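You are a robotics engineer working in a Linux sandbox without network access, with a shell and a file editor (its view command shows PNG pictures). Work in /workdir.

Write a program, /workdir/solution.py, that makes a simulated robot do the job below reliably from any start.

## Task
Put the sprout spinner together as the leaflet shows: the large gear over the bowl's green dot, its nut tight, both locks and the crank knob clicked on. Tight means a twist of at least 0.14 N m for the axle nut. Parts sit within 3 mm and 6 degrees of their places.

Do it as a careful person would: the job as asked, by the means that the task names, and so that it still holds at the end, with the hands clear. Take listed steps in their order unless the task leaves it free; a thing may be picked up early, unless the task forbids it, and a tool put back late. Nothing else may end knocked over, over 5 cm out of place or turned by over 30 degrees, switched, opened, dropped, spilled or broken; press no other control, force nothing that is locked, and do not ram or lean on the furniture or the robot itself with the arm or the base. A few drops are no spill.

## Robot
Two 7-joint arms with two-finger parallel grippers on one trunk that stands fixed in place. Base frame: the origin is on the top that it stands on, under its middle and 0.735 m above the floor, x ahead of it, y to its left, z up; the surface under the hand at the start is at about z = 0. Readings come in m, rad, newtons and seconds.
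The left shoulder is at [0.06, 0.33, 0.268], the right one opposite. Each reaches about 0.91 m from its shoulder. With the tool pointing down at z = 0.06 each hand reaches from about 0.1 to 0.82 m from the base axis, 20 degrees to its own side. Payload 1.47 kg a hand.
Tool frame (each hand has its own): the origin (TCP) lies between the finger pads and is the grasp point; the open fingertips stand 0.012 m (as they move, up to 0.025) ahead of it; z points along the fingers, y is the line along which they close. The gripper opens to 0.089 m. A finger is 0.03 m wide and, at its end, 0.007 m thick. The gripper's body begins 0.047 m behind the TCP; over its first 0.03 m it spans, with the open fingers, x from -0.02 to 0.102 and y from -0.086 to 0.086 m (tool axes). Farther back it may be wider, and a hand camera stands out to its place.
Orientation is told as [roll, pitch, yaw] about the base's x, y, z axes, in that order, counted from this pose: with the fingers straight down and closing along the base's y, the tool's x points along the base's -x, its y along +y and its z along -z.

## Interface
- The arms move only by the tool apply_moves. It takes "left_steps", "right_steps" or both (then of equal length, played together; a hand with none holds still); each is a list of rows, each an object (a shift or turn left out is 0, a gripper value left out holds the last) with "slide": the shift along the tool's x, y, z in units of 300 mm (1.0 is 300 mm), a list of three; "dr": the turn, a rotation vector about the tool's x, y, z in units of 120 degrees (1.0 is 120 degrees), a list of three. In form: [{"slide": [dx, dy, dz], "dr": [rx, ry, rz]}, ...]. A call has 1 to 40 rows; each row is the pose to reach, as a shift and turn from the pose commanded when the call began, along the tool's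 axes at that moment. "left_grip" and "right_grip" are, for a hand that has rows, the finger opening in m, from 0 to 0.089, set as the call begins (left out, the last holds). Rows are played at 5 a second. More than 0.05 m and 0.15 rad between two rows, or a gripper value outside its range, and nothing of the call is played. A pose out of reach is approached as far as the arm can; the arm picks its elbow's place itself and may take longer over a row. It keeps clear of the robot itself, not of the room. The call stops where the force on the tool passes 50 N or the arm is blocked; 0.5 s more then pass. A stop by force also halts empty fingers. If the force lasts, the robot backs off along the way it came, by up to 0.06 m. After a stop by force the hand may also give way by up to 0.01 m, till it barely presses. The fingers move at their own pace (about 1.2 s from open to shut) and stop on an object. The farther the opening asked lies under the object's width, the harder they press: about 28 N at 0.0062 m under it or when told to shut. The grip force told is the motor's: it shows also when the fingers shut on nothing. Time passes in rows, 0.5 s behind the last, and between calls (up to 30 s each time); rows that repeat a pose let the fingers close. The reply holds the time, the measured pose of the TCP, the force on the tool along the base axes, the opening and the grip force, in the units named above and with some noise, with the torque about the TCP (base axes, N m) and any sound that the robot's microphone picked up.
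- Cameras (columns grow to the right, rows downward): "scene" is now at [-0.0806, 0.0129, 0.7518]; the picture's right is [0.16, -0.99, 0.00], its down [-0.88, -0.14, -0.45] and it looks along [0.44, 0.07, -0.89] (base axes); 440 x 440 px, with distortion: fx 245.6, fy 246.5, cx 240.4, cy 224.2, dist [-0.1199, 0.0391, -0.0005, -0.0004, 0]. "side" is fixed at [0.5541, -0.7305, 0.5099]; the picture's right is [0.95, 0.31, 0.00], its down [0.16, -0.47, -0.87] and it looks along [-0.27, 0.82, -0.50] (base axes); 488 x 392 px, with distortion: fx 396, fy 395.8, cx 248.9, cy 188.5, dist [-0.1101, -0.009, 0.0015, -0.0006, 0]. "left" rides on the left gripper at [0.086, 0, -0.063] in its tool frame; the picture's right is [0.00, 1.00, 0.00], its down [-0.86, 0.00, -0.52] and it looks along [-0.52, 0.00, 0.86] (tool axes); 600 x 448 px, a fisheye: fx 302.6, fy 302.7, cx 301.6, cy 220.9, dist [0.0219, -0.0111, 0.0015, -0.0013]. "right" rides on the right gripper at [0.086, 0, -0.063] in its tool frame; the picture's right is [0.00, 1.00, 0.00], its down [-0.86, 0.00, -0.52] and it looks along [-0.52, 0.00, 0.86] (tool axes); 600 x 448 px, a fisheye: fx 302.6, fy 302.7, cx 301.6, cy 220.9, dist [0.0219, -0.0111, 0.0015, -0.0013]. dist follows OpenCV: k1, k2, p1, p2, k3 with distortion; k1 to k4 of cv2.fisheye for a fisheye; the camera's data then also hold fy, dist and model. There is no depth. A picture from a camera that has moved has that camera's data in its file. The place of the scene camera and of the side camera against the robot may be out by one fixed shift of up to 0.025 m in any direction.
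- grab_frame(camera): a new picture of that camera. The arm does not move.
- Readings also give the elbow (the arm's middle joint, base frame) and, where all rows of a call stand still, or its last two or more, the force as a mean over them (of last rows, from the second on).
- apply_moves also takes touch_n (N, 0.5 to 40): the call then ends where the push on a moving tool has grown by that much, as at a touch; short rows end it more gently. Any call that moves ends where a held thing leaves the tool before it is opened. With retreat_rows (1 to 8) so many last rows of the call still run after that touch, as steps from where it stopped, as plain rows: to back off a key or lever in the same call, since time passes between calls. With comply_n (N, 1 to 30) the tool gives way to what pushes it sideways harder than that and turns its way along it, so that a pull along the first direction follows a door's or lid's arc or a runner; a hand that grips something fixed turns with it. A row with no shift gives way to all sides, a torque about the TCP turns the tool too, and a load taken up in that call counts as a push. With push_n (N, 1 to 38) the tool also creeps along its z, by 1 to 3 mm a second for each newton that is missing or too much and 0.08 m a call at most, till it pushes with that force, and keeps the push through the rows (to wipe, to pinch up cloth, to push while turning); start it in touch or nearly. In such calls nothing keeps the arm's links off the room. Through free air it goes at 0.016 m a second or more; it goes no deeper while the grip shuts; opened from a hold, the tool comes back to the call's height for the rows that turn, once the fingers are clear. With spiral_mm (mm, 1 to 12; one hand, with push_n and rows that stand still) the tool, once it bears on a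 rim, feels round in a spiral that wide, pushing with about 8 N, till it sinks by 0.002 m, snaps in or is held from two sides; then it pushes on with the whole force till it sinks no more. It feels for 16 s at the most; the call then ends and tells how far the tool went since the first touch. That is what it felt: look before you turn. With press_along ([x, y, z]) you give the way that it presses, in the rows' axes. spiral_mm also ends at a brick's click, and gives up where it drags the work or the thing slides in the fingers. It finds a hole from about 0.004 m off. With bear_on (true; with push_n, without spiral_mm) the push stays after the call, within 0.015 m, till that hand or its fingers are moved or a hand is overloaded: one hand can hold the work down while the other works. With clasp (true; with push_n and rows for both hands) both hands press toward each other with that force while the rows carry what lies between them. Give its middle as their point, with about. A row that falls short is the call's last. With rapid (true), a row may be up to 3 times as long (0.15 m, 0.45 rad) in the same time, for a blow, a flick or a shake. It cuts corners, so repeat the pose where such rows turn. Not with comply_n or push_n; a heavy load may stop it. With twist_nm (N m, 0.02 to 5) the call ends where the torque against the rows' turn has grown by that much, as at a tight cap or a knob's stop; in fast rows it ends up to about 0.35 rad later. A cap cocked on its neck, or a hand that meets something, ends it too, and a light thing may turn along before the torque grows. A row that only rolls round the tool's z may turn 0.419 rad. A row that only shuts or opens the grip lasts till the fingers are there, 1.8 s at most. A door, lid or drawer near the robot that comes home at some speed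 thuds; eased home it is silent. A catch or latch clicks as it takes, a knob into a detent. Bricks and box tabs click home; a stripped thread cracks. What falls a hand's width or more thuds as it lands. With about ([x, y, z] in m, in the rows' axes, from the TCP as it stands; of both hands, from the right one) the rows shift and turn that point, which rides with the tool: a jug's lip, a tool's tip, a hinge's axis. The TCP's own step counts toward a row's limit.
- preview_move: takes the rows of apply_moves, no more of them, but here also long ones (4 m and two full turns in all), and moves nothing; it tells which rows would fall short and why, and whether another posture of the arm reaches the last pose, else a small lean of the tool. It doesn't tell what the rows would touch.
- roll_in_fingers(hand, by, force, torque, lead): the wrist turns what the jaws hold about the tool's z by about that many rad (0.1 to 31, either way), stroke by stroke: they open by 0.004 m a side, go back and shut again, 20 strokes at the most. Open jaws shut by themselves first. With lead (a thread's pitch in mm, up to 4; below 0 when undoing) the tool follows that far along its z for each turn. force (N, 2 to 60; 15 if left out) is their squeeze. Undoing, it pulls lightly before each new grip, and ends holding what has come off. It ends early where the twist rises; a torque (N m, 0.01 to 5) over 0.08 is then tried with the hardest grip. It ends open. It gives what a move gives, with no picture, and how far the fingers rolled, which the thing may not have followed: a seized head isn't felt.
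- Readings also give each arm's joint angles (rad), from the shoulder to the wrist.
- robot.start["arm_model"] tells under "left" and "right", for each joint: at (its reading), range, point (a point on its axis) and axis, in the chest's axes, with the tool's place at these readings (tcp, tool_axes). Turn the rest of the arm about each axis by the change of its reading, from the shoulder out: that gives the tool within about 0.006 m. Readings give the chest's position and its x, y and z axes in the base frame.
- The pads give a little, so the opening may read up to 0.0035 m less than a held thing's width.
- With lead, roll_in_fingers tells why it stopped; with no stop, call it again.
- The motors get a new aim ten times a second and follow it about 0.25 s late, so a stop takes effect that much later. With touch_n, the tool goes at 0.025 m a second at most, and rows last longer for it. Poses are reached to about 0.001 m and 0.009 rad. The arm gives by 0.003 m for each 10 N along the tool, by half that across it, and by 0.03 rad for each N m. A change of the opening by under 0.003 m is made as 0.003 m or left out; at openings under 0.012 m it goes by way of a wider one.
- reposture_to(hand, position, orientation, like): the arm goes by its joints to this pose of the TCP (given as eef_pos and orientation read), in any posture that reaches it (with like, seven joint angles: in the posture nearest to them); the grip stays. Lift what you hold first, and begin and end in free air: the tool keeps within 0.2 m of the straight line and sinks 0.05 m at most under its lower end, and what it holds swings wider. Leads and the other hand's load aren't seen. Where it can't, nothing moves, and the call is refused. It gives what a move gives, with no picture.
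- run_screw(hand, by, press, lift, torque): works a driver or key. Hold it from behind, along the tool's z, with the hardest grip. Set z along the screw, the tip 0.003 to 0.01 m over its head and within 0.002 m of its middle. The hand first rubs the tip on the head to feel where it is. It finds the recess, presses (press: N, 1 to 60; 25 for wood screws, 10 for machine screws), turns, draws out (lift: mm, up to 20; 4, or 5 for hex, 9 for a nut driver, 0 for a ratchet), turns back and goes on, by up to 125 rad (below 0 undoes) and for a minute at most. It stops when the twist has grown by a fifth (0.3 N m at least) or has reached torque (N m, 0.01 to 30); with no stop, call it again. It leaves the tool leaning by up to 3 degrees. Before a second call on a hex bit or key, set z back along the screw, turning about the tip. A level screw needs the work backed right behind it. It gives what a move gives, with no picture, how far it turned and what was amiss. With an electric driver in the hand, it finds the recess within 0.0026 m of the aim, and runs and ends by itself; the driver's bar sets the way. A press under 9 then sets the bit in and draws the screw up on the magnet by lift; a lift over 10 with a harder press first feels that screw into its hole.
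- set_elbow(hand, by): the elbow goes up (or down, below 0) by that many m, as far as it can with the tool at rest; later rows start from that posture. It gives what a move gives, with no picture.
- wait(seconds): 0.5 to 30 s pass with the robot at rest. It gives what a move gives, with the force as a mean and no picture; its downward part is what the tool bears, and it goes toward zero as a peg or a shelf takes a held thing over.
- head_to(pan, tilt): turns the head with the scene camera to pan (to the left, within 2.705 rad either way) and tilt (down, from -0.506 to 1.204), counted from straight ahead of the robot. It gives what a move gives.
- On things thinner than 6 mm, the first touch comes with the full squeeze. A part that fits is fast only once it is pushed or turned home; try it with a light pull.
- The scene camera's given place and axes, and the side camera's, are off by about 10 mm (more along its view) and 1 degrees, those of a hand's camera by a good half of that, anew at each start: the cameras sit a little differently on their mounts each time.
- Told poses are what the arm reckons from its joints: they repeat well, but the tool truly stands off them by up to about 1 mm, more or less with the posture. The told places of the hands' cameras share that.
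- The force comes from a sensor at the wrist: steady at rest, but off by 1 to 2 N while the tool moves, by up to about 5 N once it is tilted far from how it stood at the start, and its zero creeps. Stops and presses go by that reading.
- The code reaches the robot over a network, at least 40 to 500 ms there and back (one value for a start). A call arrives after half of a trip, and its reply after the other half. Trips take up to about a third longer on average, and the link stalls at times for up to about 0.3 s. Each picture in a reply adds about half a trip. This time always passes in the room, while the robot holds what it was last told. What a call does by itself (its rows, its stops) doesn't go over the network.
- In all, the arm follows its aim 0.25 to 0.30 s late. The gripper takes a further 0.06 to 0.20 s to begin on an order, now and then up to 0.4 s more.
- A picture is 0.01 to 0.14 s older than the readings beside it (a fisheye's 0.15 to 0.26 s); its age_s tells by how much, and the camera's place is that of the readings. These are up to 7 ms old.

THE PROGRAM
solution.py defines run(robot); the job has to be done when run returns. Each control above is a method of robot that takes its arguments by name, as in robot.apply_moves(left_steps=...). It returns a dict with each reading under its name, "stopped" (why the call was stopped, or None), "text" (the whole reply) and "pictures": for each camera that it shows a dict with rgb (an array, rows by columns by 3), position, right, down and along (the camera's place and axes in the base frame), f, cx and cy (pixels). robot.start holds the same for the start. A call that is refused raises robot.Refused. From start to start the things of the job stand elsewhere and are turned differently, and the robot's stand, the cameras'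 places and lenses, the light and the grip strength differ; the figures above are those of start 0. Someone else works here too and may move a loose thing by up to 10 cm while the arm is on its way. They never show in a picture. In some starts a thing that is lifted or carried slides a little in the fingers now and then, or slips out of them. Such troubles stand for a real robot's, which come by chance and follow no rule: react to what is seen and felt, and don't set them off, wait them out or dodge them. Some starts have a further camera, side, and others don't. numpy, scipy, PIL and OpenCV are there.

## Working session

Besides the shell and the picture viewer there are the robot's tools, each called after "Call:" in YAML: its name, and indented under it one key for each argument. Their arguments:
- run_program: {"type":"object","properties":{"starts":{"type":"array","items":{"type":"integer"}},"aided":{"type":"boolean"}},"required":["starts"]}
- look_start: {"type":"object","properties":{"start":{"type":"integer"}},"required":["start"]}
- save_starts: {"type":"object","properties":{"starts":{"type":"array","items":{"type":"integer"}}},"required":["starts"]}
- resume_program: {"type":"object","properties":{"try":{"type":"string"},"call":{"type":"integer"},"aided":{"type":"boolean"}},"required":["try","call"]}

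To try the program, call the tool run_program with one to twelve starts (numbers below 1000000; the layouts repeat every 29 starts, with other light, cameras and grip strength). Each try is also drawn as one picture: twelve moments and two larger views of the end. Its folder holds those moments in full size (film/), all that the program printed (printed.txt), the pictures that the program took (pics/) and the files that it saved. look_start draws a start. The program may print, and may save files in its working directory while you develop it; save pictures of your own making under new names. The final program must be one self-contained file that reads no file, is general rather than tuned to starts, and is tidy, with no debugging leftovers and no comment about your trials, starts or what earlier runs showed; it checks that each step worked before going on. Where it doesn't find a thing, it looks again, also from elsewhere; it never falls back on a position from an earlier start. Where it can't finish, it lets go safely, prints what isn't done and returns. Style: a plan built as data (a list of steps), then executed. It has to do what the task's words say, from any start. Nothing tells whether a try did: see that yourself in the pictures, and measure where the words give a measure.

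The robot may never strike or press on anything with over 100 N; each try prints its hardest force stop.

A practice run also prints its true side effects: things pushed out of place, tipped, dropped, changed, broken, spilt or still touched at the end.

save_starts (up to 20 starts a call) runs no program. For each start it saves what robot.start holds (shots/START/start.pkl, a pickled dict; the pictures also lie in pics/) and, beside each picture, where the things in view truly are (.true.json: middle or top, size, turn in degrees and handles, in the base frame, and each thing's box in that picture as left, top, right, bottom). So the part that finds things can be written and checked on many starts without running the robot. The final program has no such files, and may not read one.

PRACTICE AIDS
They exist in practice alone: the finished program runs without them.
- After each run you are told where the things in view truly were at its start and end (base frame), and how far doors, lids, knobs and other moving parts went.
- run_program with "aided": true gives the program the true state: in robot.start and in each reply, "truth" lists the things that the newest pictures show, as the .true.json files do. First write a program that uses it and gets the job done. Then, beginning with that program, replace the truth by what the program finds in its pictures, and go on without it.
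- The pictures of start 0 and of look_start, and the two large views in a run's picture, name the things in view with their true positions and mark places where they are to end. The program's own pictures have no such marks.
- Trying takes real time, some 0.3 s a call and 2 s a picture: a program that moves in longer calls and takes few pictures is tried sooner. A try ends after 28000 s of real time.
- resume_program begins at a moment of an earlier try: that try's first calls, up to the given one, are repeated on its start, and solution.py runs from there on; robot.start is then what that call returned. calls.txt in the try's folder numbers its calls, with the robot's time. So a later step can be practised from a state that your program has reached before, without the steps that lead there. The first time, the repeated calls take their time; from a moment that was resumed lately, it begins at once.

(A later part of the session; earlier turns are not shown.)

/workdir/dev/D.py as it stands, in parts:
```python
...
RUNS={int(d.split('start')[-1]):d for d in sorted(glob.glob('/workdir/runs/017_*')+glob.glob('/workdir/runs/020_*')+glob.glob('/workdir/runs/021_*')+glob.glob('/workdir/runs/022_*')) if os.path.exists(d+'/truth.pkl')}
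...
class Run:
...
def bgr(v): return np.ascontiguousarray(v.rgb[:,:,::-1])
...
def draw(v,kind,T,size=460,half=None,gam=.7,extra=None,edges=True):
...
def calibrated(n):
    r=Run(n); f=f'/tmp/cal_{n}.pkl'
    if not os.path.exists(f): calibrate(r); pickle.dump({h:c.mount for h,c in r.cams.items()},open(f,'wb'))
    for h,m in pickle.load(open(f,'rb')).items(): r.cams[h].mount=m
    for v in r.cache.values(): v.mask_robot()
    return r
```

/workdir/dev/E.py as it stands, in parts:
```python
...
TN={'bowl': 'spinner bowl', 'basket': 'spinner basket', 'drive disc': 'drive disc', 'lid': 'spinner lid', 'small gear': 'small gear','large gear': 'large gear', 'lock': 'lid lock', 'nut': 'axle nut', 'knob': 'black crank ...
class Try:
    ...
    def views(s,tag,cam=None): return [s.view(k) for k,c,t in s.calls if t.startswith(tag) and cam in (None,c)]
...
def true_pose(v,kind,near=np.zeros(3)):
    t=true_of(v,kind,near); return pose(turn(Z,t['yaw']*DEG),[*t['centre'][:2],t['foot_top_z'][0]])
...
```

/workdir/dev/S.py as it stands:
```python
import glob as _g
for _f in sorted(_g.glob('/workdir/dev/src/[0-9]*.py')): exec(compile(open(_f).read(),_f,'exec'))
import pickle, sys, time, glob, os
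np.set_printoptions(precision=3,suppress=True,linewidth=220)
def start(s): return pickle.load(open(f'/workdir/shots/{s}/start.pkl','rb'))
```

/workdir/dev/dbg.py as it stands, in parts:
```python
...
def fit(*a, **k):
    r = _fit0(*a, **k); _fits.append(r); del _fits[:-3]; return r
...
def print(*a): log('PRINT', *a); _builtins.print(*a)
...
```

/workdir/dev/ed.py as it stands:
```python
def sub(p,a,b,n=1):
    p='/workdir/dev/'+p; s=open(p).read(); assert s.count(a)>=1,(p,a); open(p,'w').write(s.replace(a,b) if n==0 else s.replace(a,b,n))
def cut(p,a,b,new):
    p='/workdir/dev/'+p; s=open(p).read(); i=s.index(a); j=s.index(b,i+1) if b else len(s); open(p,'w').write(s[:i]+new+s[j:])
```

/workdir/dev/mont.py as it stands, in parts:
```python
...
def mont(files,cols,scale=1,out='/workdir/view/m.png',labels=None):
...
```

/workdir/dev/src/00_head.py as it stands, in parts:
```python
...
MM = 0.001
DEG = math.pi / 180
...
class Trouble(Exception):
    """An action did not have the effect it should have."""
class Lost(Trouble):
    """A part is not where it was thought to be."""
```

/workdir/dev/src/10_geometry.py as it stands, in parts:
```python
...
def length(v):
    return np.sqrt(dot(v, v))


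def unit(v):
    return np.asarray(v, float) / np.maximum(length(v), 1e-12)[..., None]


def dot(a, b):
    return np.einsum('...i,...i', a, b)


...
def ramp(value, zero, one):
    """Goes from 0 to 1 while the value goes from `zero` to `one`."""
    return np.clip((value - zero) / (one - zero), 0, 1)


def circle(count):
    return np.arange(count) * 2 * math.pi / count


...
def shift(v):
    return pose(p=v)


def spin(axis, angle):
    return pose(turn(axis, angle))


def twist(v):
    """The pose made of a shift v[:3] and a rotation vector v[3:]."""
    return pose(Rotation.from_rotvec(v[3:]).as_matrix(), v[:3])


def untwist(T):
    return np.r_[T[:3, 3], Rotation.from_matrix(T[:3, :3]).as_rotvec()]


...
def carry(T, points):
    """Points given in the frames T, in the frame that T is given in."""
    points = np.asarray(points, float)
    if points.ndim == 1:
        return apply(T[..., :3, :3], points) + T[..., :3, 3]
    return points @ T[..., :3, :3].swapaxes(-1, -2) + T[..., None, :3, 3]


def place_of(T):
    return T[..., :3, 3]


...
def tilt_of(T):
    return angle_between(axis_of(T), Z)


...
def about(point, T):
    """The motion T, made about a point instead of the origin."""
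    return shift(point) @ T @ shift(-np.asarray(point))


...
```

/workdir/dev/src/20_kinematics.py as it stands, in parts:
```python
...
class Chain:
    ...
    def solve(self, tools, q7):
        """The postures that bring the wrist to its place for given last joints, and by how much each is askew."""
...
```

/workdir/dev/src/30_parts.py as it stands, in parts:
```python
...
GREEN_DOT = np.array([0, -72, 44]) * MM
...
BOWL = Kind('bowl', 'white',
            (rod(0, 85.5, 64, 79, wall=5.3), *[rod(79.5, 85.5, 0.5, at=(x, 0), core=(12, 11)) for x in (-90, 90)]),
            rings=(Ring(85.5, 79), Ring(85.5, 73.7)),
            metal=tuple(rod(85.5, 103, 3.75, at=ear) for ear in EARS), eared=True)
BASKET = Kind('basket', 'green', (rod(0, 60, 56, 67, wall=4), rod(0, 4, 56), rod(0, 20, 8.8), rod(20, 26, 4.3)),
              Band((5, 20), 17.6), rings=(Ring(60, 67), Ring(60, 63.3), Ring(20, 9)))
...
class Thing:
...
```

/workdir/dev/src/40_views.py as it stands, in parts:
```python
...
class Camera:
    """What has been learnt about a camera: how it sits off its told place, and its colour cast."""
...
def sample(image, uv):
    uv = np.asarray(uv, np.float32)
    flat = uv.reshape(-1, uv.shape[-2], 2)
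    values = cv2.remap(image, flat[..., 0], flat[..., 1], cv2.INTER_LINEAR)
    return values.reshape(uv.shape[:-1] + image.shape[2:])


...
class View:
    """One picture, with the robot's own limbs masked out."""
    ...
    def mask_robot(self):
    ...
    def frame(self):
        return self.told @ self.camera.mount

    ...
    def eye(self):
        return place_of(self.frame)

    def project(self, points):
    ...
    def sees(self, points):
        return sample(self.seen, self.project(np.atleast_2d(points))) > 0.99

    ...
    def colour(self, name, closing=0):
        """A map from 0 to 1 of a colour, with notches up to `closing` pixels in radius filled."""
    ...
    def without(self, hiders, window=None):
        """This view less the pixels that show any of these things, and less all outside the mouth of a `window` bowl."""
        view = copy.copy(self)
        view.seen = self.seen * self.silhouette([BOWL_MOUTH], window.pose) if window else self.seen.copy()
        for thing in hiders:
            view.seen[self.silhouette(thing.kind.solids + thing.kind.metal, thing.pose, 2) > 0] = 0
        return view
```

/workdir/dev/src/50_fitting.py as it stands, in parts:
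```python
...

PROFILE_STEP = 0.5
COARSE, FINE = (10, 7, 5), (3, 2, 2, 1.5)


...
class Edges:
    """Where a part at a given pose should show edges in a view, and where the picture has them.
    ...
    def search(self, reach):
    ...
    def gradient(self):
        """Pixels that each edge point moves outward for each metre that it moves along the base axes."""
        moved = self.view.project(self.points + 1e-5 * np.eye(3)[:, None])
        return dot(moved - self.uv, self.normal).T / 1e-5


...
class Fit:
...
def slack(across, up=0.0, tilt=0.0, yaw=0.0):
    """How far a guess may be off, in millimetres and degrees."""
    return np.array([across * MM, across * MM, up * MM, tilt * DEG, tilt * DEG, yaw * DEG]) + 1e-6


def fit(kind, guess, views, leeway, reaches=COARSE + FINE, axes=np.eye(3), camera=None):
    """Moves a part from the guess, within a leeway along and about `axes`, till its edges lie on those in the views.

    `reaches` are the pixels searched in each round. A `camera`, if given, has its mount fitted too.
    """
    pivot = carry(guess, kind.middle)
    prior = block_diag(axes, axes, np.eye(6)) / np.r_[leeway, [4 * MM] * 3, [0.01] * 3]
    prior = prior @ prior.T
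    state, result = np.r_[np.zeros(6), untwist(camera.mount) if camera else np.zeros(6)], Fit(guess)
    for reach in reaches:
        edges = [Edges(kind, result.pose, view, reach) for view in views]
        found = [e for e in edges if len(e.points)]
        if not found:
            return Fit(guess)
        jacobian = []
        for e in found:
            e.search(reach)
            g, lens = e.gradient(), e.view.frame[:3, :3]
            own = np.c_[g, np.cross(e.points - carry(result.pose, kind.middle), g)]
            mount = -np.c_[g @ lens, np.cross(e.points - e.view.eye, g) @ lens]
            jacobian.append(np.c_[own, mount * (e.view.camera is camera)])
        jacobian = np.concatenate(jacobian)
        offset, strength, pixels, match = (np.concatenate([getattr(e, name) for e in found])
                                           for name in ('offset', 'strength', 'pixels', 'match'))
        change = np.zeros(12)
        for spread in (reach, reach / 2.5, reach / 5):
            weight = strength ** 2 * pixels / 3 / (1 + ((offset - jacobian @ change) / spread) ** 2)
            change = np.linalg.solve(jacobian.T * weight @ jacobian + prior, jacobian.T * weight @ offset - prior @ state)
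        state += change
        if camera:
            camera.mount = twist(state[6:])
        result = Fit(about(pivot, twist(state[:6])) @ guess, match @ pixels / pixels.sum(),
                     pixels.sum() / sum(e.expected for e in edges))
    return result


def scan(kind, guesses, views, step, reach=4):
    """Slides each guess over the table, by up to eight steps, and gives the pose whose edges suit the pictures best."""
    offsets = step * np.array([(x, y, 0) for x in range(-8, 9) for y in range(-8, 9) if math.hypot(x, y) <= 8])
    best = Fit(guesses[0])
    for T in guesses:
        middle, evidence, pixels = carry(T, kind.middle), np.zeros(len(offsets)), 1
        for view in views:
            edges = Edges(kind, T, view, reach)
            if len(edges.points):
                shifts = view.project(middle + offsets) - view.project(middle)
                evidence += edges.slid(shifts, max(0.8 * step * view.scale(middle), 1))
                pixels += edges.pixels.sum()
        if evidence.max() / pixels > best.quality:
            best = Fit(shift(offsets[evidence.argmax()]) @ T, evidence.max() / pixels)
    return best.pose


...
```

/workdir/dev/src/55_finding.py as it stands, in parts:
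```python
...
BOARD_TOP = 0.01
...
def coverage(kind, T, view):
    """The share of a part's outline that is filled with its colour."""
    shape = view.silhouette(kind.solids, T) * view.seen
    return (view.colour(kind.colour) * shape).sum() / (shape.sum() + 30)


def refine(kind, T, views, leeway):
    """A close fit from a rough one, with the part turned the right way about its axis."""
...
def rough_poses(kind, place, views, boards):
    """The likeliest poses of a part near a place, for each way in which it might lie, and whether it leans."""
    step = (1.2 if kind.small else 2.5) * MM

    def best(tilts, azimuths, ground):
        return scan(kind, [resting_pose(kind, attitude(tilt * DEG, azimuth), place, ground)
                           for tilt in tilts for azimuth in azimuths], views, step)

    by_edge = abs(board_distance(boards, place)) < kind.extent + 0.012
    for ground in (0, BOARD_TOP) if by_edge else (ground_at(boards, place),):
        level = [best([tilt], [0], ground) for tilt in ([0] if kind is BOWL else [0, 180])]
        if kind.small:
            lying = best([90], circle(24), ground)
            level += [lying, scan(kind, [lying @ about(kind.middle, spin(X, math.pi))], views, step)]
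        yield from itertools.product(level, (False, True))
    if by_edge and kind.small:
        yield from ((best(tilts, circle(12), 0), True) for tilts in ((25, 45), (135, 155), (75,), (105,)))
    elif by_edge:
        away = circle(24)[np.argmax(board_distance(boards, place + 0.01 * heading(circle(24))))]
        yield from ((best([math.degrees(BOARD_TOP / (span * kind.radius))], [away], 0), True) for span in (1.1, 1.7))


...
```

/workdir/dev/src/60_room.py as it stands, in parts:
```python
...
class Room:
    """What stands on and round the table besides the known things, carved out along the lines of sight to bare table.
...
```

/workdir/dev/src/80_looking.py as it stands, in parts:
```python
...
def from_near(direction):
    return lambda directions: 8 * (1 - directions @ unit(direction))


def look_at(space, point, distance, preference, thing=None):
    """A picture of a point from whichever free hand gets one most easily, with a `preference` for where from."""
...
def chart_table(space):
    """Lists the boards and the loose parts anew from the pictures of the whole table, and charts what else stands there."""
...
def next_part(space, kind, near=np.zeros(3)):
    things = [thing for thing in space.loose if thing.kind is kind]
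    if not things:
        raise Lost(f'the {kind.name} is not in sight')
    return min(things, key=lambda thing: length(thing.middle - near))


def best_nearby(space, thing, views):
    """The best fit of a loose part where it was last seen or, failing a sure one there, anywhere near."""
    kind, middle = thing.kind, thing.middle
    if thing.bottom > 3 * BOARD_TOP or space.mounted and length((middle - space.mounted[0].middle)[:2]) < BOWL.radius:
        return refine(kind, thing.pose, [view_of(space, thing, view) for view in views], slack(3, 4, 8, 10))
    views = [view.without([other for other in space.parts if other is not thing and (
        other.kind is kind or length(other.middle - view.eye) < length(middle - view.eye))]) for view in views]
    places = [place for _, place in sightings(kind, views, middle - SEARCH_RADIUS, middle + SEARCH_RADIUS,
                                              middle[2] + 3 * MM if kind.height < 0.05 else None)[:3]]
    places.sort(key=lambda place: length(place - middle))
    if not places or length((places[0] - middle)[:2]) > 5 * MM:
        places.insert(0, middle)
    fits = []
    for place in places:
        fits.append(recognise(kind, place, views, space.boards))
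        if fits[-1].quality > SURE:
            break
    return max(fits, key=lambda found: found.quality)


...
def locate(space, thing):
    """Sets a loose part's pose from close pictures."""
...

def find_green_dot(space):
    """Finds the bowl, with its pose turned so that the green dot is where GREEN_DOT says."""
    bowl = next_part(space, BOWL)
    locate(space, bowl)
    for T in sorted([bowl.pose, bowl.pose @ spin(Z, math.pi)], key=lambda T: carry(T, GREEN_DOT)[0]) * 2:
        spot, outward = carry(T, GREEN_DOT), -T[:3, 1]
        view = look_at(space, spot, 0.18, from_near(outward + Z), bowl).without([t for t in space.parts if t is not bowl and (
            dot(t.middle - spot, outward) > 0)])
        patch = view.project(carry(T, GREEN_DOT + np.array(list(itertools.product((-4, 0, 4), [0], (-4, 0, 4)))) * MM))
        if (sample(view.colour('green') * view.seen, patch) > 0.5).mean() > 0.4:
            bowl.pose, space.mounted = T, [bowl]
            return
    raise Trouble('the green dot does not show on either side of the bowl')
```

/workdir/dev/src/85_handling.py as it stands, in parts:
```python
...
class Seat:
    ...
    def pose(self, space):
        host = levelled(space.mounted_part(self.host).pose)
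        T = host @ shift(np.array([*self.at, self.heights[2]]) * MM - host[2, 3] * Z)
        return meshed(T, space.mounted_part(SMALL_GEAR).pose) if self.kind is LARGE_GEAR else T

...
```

View /workdir/view/m.png

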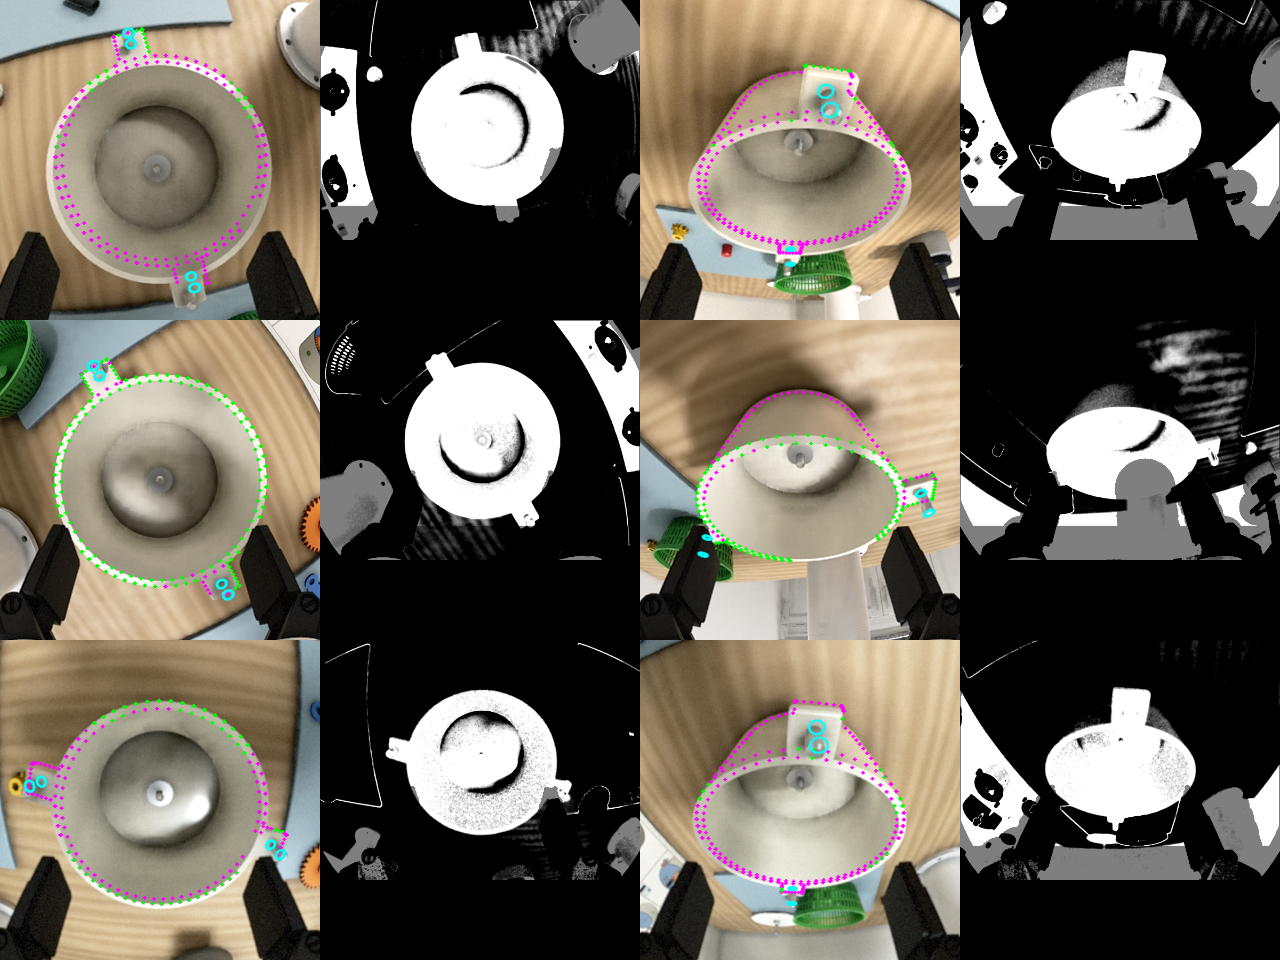

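```bash
cd /workdir/dev; grep -h "bowl mid" ../runs/021_start{0,1,3,4,7,12}/log.txt | grep "^     " | head -0; for s in 0 1 3 4 7 12; do grep -m1 "^     bowl" ../runs/021_start$s/log.txt; done; grep -v "^  #" ../runs/021_start1/log.txt | sed -n '/STEP 3/,/PRINT/p' | cut -c1-200; cat > t50.py <<'E'
from E import *
ims=[]
r=Try('021_12')
for v in r.views('find_green_dot')[:2]+Try('021_3').views('find_green_dot')[:1]+Try('021_1').views('find_green_dot')[:1]:
    T=true_pose(v,BOWL); im=bgr(v)
    for S_ in (T,T@spin(Z,math.pi)): cv2.circle(im,tuple(v.project(carry(S_,GREEN_DOT)).astype(int)),12,(0,0,255),1)
    ims.append(cv2.resize(im,(320,240)))
for name in ('021_1','021_3'):
    r=Try(name)
    for v in r.views('inspect')[:2]:
        T=true_pose(v,BASKET); B=Thing(BOWL,true_pose(v,BOWL)); vv=v.without([],B); f=fit(BASKET,T,[vv],slack(2,0,0,5),(5,*FINE)); print(name,v.k,v.cam,round(f.quality,2),round(f.share_seen,2),round(coverage(BASKET,T,vv),2),(place_of(f.pose-T)*1000).round(1))
        ims+=[draw(vv,BASKET,f.pose,size=320)]
mont(ims,4)
E
python t50.py
```

```text
     bowl mid[296.7, 73.8, 49.3] tilt 0.2 yaw 75.3 ERR[3.7, 0.8, -2.7] ttilt 0 tyaw -105.0
     bowl mid[288.9, -122.7, 42.8] tilt 0.0 yaw 91.2 ERR[-3.1, 3.3, -9.2] ttilt 0 tyaw -89.0
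     bowl mid[354.8, -205.5, 42.8] tilt 0.0 yaw 105.9 ERR[6.8, 3.5, -9.2] ttilt 0 tyaw -74.0
     bowl mid[300.8, -213.9, 58.5] tilt 0.6 yaw 93.3 ERR[6.8, -0.9, 6.5] ttilt 0 tyaw -86.0
     bowl mid[342.4, -91.4, 47.6] tilt 0.6 yaw 105.3 ERR[-3.6, 7.6, -4.4] ttilt 0 tyaw -75.0
     bowl mid[287.2, 310.7, 42.8] tilt 0.0 yaw 90.2 ERR[-3.8, -0.3, -9.2] ttilt 0 tyaw -90.0
=== STEP 3 basket onto the centre pin call 62 t=91
> locate basket
> best_nearby basket
< best_nearby cpu 0.3 q 0.57 basket mid[221.3, 96.5, 40.0] tilt 0.0 yaw -28.9 ERR[-0.7, -0.5, -0.0] ttilt 0 tyaw -12.0
> best_nearby basket
< best_nearby cpu 0.4 q 0.51 basket mid[221.2, 96.5, 39.0] tilt 0.2 yaw 14.7 ERR[-0.8, -0.5, -1.0] ttilt 0 tyaw -12.0
< locate cpu 1.1 basket mid[221.2, 96.5, 39.0] tilt 0.2 yaw 14.7 ERR[-0.8, -0.5, -1.0] ttilt 0 tyaw -12.0
> next_move basket
< next_move cpu 1.1 left a7 u-1 d4.5 t7 SEAT
> pick_up basket left
< pick_up cpu 0.2 q 0.64 seen 0.85 basket mid[222.2, 96.6, 88.3] tilt 0.3 yaw 15.0 ERR[0.2, -0.4, 48.3] ttilt 0 tyaw -12.0
> carry_to left
< check_hold q 0.54 seen 0.57 change [-0.5, 0.1, -0.4, -0.1, -0.2, 0.0] basket mid[290.9, -126.3, 149.3] tilt 0.3 yaw -31.2 ERR[-0.1, 0.7, -1.7] ttilt 0 tyaw -58.0
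> check_host bowl
< check_host cpu 0.0 True q 0.61 seen 0.38 bowl mid[291.6, -124.8, 42.7] tilt 0.0 yaw -89.1 ERR[-0.4, 1.2, -9.3] ttilt 0 tyaw -89.0
> slide_on basket left
< slide_on cpu 0.0 short -1.3 off [0.2, -0.3]
> let_go left
> inspect basket basket
   refine q 0.25 seen 0.96 basket mid[291.3, -126.5, 42.4] tilt 0.4 yaw -27.7 ERR[-0.7, -1.5, 2.4] ttilt 0 tyaw -58.0
   refine q 0.26 seen 1.00 basket mid[292.9, -124.6, 46.5] tilt 4.1 yaw -35.1 ERR[0.9, 0.4, 6.5] ttilt 0 tyaw -58.0
   refine q 0.27 seen 1.00 basket mid[293.5, -124.2, 48.2] tilt 5.7 yaw -33.7 ERR[1.5, 0.8, 8.2] ttilt 0 tyaw -58.0
   refine q 0.27 seen 1.00 basket mid[293.5, -124.2, 48.3] tilt 5.7 yaw -33.3 ERR[1.5, 0.8, 8.3] ttilt 0 tyaw -58.0
   refine q 0.20 seen 0.65 basket mid[290.8, -128.3, 63.8] tilt 3.1 yaw -33.1 ERR[-1.2, -3.3, 23.8] ttilt 0 tyaw -58.0
< inspect TROUBLE the basket does not sit in its place
PRINT basket onto the centre pin: the basket does not sit in its place
021_1 100 left 0.44 1.0 0.95 [ 0.2  1.  -0. ]
021_1 105 right 0.46 0.95 0.95 [-0.4 -1.3 -0. ]
021_3 107 left 0.42 1.0 1.0 [ 0.1 -0.7 -0. ]
021_3 113 right 0.35 0.97 0.95 [-0.8  1.  -0. ]
```

View /workdir/view/m.png

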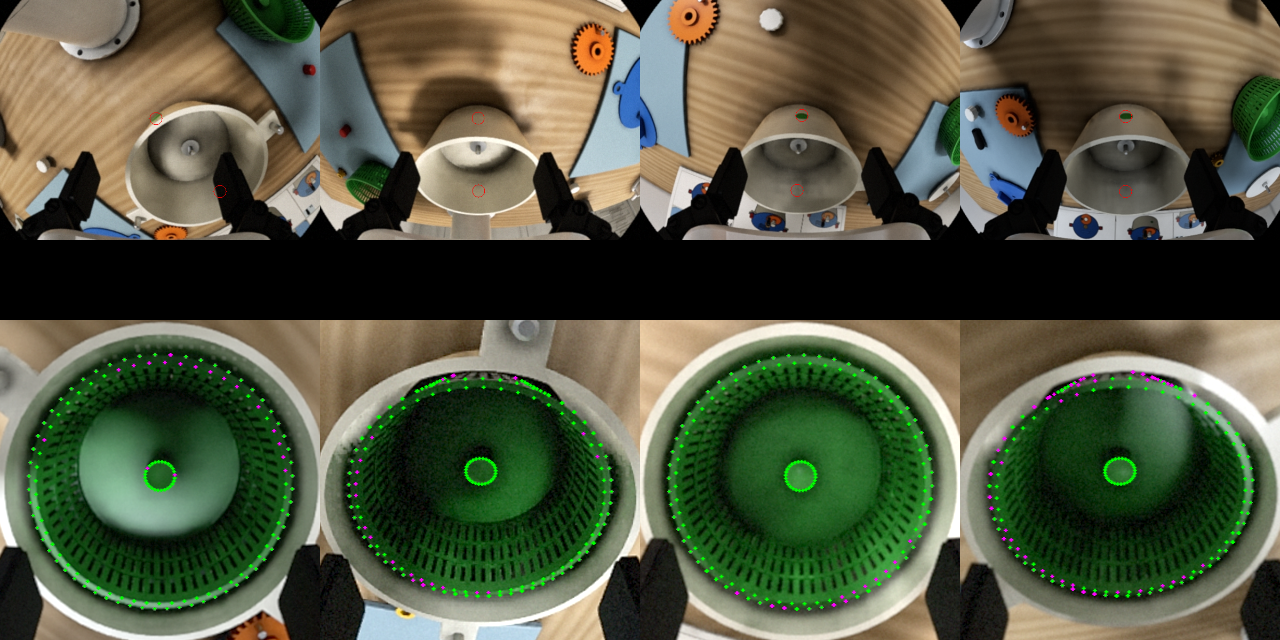

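```bash
cd /workdir/dev; python - <<'E'
from ed import *
cut('src/50_fitting.py','def fit(kind','def scan(','''def fit(kind, guess, views, leeway, reaches=COARSE + FINE, axes=np.eye(3), camera=None):
    """Moves a part from the guess, within a leeway along and about `axes`, till its edges lie on those in the views.

    `reaches` are the pixels searched in each round. A `camera`, if given, has its mount fitted too. Each of several
    views may see the part shifted a little, since the arms stand slightly off their told poses.
    """
    pivot, count = carry(guess, kind.middle), len(views)
    play = VIEW_PLAY * (0.4 if camera else 1) if count > 1 else 1e-6
    prior = block_diag(axes, axes, np.eye(6 + 3 * count)) / np.r_[leeway, [4 * MM] * 3, [0.01] * 3, [play] * 3 * count]
    prior = prior @ prior.T
    state, result = np.r_[np.zeros(6), untwist(camera.mount) if camera else np.zeros(6), np.zeros(3 * count)], Fit(guess)
    for reach in reaches:
        edges = [Edges(kind, shift(own) @ result.pose, view, reach) for view, own in zip(views, state[12:].reshape(-1, 3))]
        found = [e for e in edges if len(e.points)]
        if not found:
            return Fit(guess)
        jacobian = []
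        for e in found:
            e.search(reach)
            g, lens = e.gradient(), e.view.frame[:3, :3]
            part = np.c_[g, np.cross(e.points - carry(result.pose, kind.middle), g)]
            mount = -np.c_[g @ lens, np.cross(e.points - e.view.eye, g) @ lens]
            jacobian.append(np.hstack([part, mount * (e.view.camera is camera), *(g * (other is e) for other in edges)]))
        jacobian = np.concatenate(jacobian)
        offset, strength, pixels, match = (np.concatenate([getattr(e, name) for e in found])
                                           for name in ('offset', 'strength', 'pixels', 'match'))
        change = np.zeros(len(state))
        for spread in (reach, reach / 2.5, reach / 5):
            weight = strength ** 2 * pixels / 3 / (1 + ((offset - jacobian @ change) / spread) ** 2)
            change = np.linalg.solve(jacobian.T * weight @ jacobian + prior, jacobian.T * weight @ offset - prior @ state)
        state += change
        if camera:
            camera.mount = twist(state[6:12])
        result = Fit(about(pivot, twist(state[:6])) @ guess, match @ pixels / pixels.sum(),
                     pixels.sum() / sum(e.expected for e in edges))
    return result


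''')
sub('src/50_fitting.py','PROFILE_STEP = 0.5\n','PROFILE_STEP = 0.5\nVIEW_PLAY = 0.5 * MM\n')
sub('src/55_finding.py','''    by_edge = abs(board''','''    if kind is BOWL:
        yield best([0], [0], 0), False
        return
    by_edge = abs(board''')
sub('src/55_finding.py','for tilt in ([0] if kind is BOWL else [0, 180])]','for tilt in (0, 180)]')
sub('src/80_looking.py','''    if thing.bottom > 3 * BOARD_TOP or space.mounted and''','''    if thing.bottom > 3 * BOARD_TOP or space.mounted and''')
cut('src/80_looking.py','def find_green_dot',None,'''def dot_evidence(space, bowl, T, view):
    """Up to 1 where a view shows the green dot where this pose of the bowl has it, down to -1 where it shows none."""
    spot, outward = carry(T, GREEN_DOT), unit(-T[:3, 1] - 0.18 * Z)
    view = view.without([thing for thing in space.parts if thing is not bowl and dot(thing.middle - spot, outward) > 0])
    patch = carry(T, GREEN_DOT + np.array(list(itertools.product(range(-6, 7, 2), [0], range(-6, 7, 2)))) * MM)
    green = (sample(view.colour('green'), view.project(patch)) > 0.5).mean()
    return view.sees(patch).all() * ramp(unit(view.eye - spot) @ outward, 0.1, 0.4) * (2 * ramp(green, 0.02, 0.2) - 1)


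def find_green_dot(space):
    """Finds the bowl, with its pose turned so that the green dot is where GREEN_DOT says."""
    bowl = next_part(space, BOWL)
    locate(space, bowl)
    near, far = sorted([bowl.pose, bowl.pose @ spin(Z, math.pi)], key=lambda T: carry(T, GREEN_DOT)[0])
    evidence = 0
    for T, sign in ((near, 1), (far, -1)):
        view = look_at(space, carry(T, GREEN_DOT), 0.18, from_near(Z - T[:3, 1]), bowl)
        if fit(BOWL, T, [view], slack(1, 0, 0, 1), FINE).quality < 0.2:
            raise Lost('the bowl is not where it was seen')
        evidence += sign * dot_evidence(space, bowl, T, view)
        if evidence > 0.6:
            break
    if abs(evidence) < 0.6:
        raise Trouble('the green dot does not show on either side of the bowl')
    bowl.pose, space.mounted = near if evidence > 0 else far, [bowl]
''')
E
cat > t51.py <<'E'
from E import *
for name in sys.argv[1:]:
    r=Try(name); w=r.w
    for a in w.arms: a.camera.mount=pose()
    for v in r.survey: v.mask_robot()
    w.room=Room([View(p,r.arms[k].camera if k in r.arms else Camera(),w.start_balls) for k,p in r.st['pictures'].items()][1:3],[],.04)
    chart_table(w); bowl=next_part(w,BOWL); out=[]
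    for h,arm in r.arms.items():
        views=r.views('calibrate',h)[:5]; far=[v for v in w.overview if v.camera is arm.camera]
        if not views: continue
        for group, reaches in ((views, (16, 12, 8, 6, 5)), (views + far, (3, 2, 2, 1.5))):
            bowl.pose = fit(BOWL, bowl.pose, group, slack(8, 0, 0, 5), reaches, camera=arm.camera).pose
            for view in views + far: view.mask_robot()
        print(name,h,(untwist(arm.camera.mount)*1000).round(1),'err',(place_of(bowl.pose-true_pose(views[-1],BOWL))*1000).round(1),[round(fit(BOWL, bowl.pose, [view], slack(0.1), (2,)).quality,2) for view in views+far])
    for v in r.views('find_green_dot')[:2]:
        T=true_pose(v,BOWL); print('  dot',[round(dot_evidence(w,bowl,S_,v),2) for S_ in (T,T@spin(Z,math.pi))],round(fit(BOWL,T,[v],slack(1,0,0,1),FINE).quality,2))
    for tag,kind in (('locate',BOWL),('inspect',BASKET)):
        vs=r.views(tag)[:2]
        if not vs: continue
        T=true_pose(vs[0],kind); B=Thing(BOWL,true_pose(vs[0],BOWL)); vs=[v.without([],B) if kind is BASKET else v for v in vs]
        f=refine(kind,T,vs,slack(1.5,2,2,5)); print('  ',tag,round(f.quality,2),(place_of(f.pose-T)*1000).round(1),round(tilt_of(f.pose)/DEG,1),[ (place_of(fit(kind,T,[v],slack(2,0,0,5),(5,*FINE)).pose-T)*1000).round(1)[:2] for v in vs])
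E
python t51.py 021_0 021_1 021_3 021_4 021_7 021_12
```

```text
021_0 left [ -1.7   1.2   0.1 -11.4   4.4  -5.9] err [0.3 0.2 0. ] [np.float64(0.6), np.float64(0.62), np.float64(0.61), np.float64(0.58), np.float64(0.51), np.float64(0.5), np.float64(0.54)]
021_0 right [ 2.1 -2.4  5.5  3.2 -5.5  2.4] err [1. 1. 0.] [np.float64(0.65), np.float64(0.64), np.float64(0.62), np.float64(0.6), np.float64(0.57), np.float64(0.62), np.float64(0.6), np.float64(0.44)]
  dot [np.float64(0.87), np.float64(-0.0)] 0.43
   locate 0.54 [ 1.   1.  -0.2] 0.1 [array([1.1, 0.6]), array([0.7, 1.1])]
021_1 left [-4.1  1.7  3.8 -0.4  1.3  4.9] err [-0.3  0.7  0. ] [np.float64(0.7), np.float64(0.71), np.float64(0.68), np.float64(0.64), np.float64(0.64), np.float64(0.52), np.float64(0.64), np.float64(0.7)]
021_1 right [ 2.  -4.4  0.4 14.4 -2.8 -3.2] err [-0.2 -0.9  0. ] [np.float64(0.69), np.float64(0.7), np.float64(0.66), np.float64(0.7), np.float64(0.67), np.float64(0.68), np.float64(0.63)]
  dot [np.float64(0.84), np.float64(-0.0)] 0.47
   locate 0.56 [-0.  0.  0.] 0.0 [array([-0.3, -0.7]), array([0.2, 0.8])]
   inspect 0.3 [1.2 2.7 5.3] 3.7 [array([0.3, 1. ]), array([-0.3, -1.3])]
021_3 left [-2.2  3.6 -0.8 12.3 -5.   4.4] err [ 0.6 -0.7  0. ] [np.float64(0.63), np.float64(0.67), np.float64(0.66), np.float64(0.63), np.float64(0.57)]
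021_3 right [-6.1 -6.7  2.1 -0.7  5.3  3.2] err [-0.6  0.7  0. ] [np.float64(0.59), np.float64(0.58), np.float64(0.55), np.float64(0.62), np.float64(0.55), np.float64(0.47), np.float64(0.5), np.float64(0.58), np.float64(0.61), np.float64(0.48)]
  dot [np.float64(0.77), np.float64(-0.0)] 0.45
   locate 0.55 [ 0.6 -0.4  0.2] 0.2 [array([-0.2,  0. ]), array([ 1.7, -1.1])]
   inspect 0.29 [-5.5 -3.   7.1] 4.3 [array([-0.2, -0.9]), array([-1. ,  1.1])]
021_4 left [ 7.6  0.2  6.9  1.   5.4 -0.5] err [-0.6 -0.4  0. ] [np.float64(0.68), np.float64(0.67), np.float64(0.71), np.float64(0.65), np.float64(0.59)]
021_4 right [-2.1 -8.1 14.6  0.4  1.5 -1.4] err [ 0.5 -0.3  0. ] [np.float64(0.62), np.float64(0.65), np.float64(0.54), np.float64(0.65), np.float64(0.67), np.float64(0.48), np.float64(0.61), np.float64(0.69), np.float64(0.69), np.float64(0.61)]
   locate 0.62 [ 0.4 -0.1 -0. ] 0.1 [array([ 0.6, -0.5]), array([ 0.3, -0.1])]
021_7 left [-3.4  0.2  4.9 -8.6 -9.1  6. ] err [ 53.3 -19.4   0. ] [np.float64(0.72), np.float64(0.75), np.float64(0.7), np.float64(0.68), np.float64(0.07), np.float64(0.63), np.float64(0.68), np.float64(0.7)]
021_7 right [  2.3  -5.5   6.7 -10.7 -11.   -1.3] err [ 52.7 -25.5   0. ] [np.float64(0.09), np.float64(0.07), np.float64(0.09), np.float64(0.1), np.float64(0.08), np.float64(0.26), np.float64(0.12)]
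021_12 left [ 3.6 -2.6  0.  -9.9  3.  -6.3] err [0.1 2.  0. ] [np.float64(0.62), np.float64(0.57), np.float64(0.5), np.float64(0.58), np.float64(0.57), np.float64(0.48), np.float64(0.54), np.float64(0.6)]
021_12 right [-1.7  0.   3.   3.3  5.8 -2.8] err [0.6 0.2 0. ] [np.float64(0.63), np.float64(0.65), np.float64(0.62), np.float64(0.68), np.float64(0.61), np.float64(0.62), np.float64(0.57)]
  dot [np.float64(0.0), np.float64(-0.0)] 0.57
  dot [np.float64(-0.0), np.float64(-0.89)] 0.45
   locate 0.6 [0.5 0.4 0.2] 0.0 [array([0.8, 0.8]), array([-0. ,  0.2])]
   inspect 0.35 [-4.1  2.4  3.3] 3.5 [array([-1.8, -0.9]), array([0.8, 1.9])]
```

```bash
cd /workdir/dev; cat > t52.py <<'E'
from E import *
import collections
Q=collections.defaultdict(list); mode=sys.argv[1]
rec0=recognise; LOG=[]
def recognise(kind,place,views,boards):
    f=rec0(kind,place,views,boards); LOG.append((kind,f)); return f
import S; S.recognise=recognise
for n in sorted(RUNS):
    r=calibrated(n) if mode=='cal' else Run(n); w=r.w; w.overview=r.survey; w.room=Room(list(r.first.values()),[],.04); LOG.clear(); chart_table(w)
    for kind,f in LOG:
        mid=carry(f.pose,kind.middle); ts=[t for v in r.survey for t in v.truth or [] if t['name']==TN[kind.name]]
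        d=min(length((t['centre']-mid)[:2]) for t in ts)
        Q[kind.name,d<.02].append(round(f.quality,2))
for k in sorted(Q): print(k,np.sort(Q[k])[:6] if k[1] else np.sort(Q[k])[::-1][:6])
E
(timeout 500 python t52.py raw > /tmp/a.txt 2>&1 &); timeout 500 python t52.py cal; sleep 10; cat /tmp/a.txt
```

```text
('basket', np.True_) [0.27 0.32 0.35 0.36 0.38 0.41]
('bowl', np.False_) [0.19 0.18 0.17 0.17 0.17 0.16]
('bowl', np.True_) [0.57 0.59 0.6  0.6  0.6  0.65]
('drive disc', np.False_) [0.31 0.25 0.23 0.22 0.2  0.2 ]
('drive disc', np.True_) [0.66 0.68 0.7  0.72 0.74 0.77]
('knob', np.False_) [0.19 0.17 0.15 0.12 0.12 0.11]
('knob', np.True_) [0.15 0.33 0.36 0.37 0.47 0.47]
('large gear', np.True_) [0.24 0.24 0.24 0.24 0.24 0.3 ]
('lid', np.True_) [0.58 0.6  0.65 0.66 0.68 0.69]
('lock', np.True_) [0.42 0.42 0.43 0.43 0.45 0.45]
('nut', np.False_) [0.5  0.48 0.39 0.38 0.37 0.34]
('nut', np.True_) [0.24 0.37 0.41 0.47 0.47 0.5 ]
('small gear', np.False_) [0.19 0.17 0.16 0.15 0.01]
('small gear', np.True_) [0.23 0.43 0.44 0.44 0.45 0.46]
('basket', np.True_) [0.25 0.32 0.34 0.37 0.39 0.42]
('bowl', np.False_) [0.21 0.2  0.2  0.18 0.18 0.16]
('bowl', np.True_) [0.28 0.34 0.36 0.37 0.38 0.53]
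('drive disc', np.False_) [0.25 0.24 0.22 0.21 0.21 0.2 ]
('drive disc', np.True_) [0.43 0.53 0.54 0.64 0.66 0.68]
('knob', np.False_) [0.41 0.4  0.28 0.26 0.23 0.17]
('knob', np.True_) [0.15 0.31 0.36 0.37 0.47 0.47]
('large gear', np.True_) [0.24 0.24 0.24 0.24 0.24 0.3 ]
('lid', np.True_) [0.39 0.4  0.42 0.54 0.58 0.59]
('lock', np.True_) [0.02 0.41 0.41 0.42 0.42 0.43]
('nut', np.False_) [0.56 0.49 0.49 0.44 0.44 0.38]
('nut', np.True_) [0.08 0.37 0.42 0.46 0.46 0.49]
('small gear', np.False_) [0.34 0.23 0.13 0.09]
('small gear', np.True_) [0.25 0.42 0.43 0.43 0.45 0.47]
```

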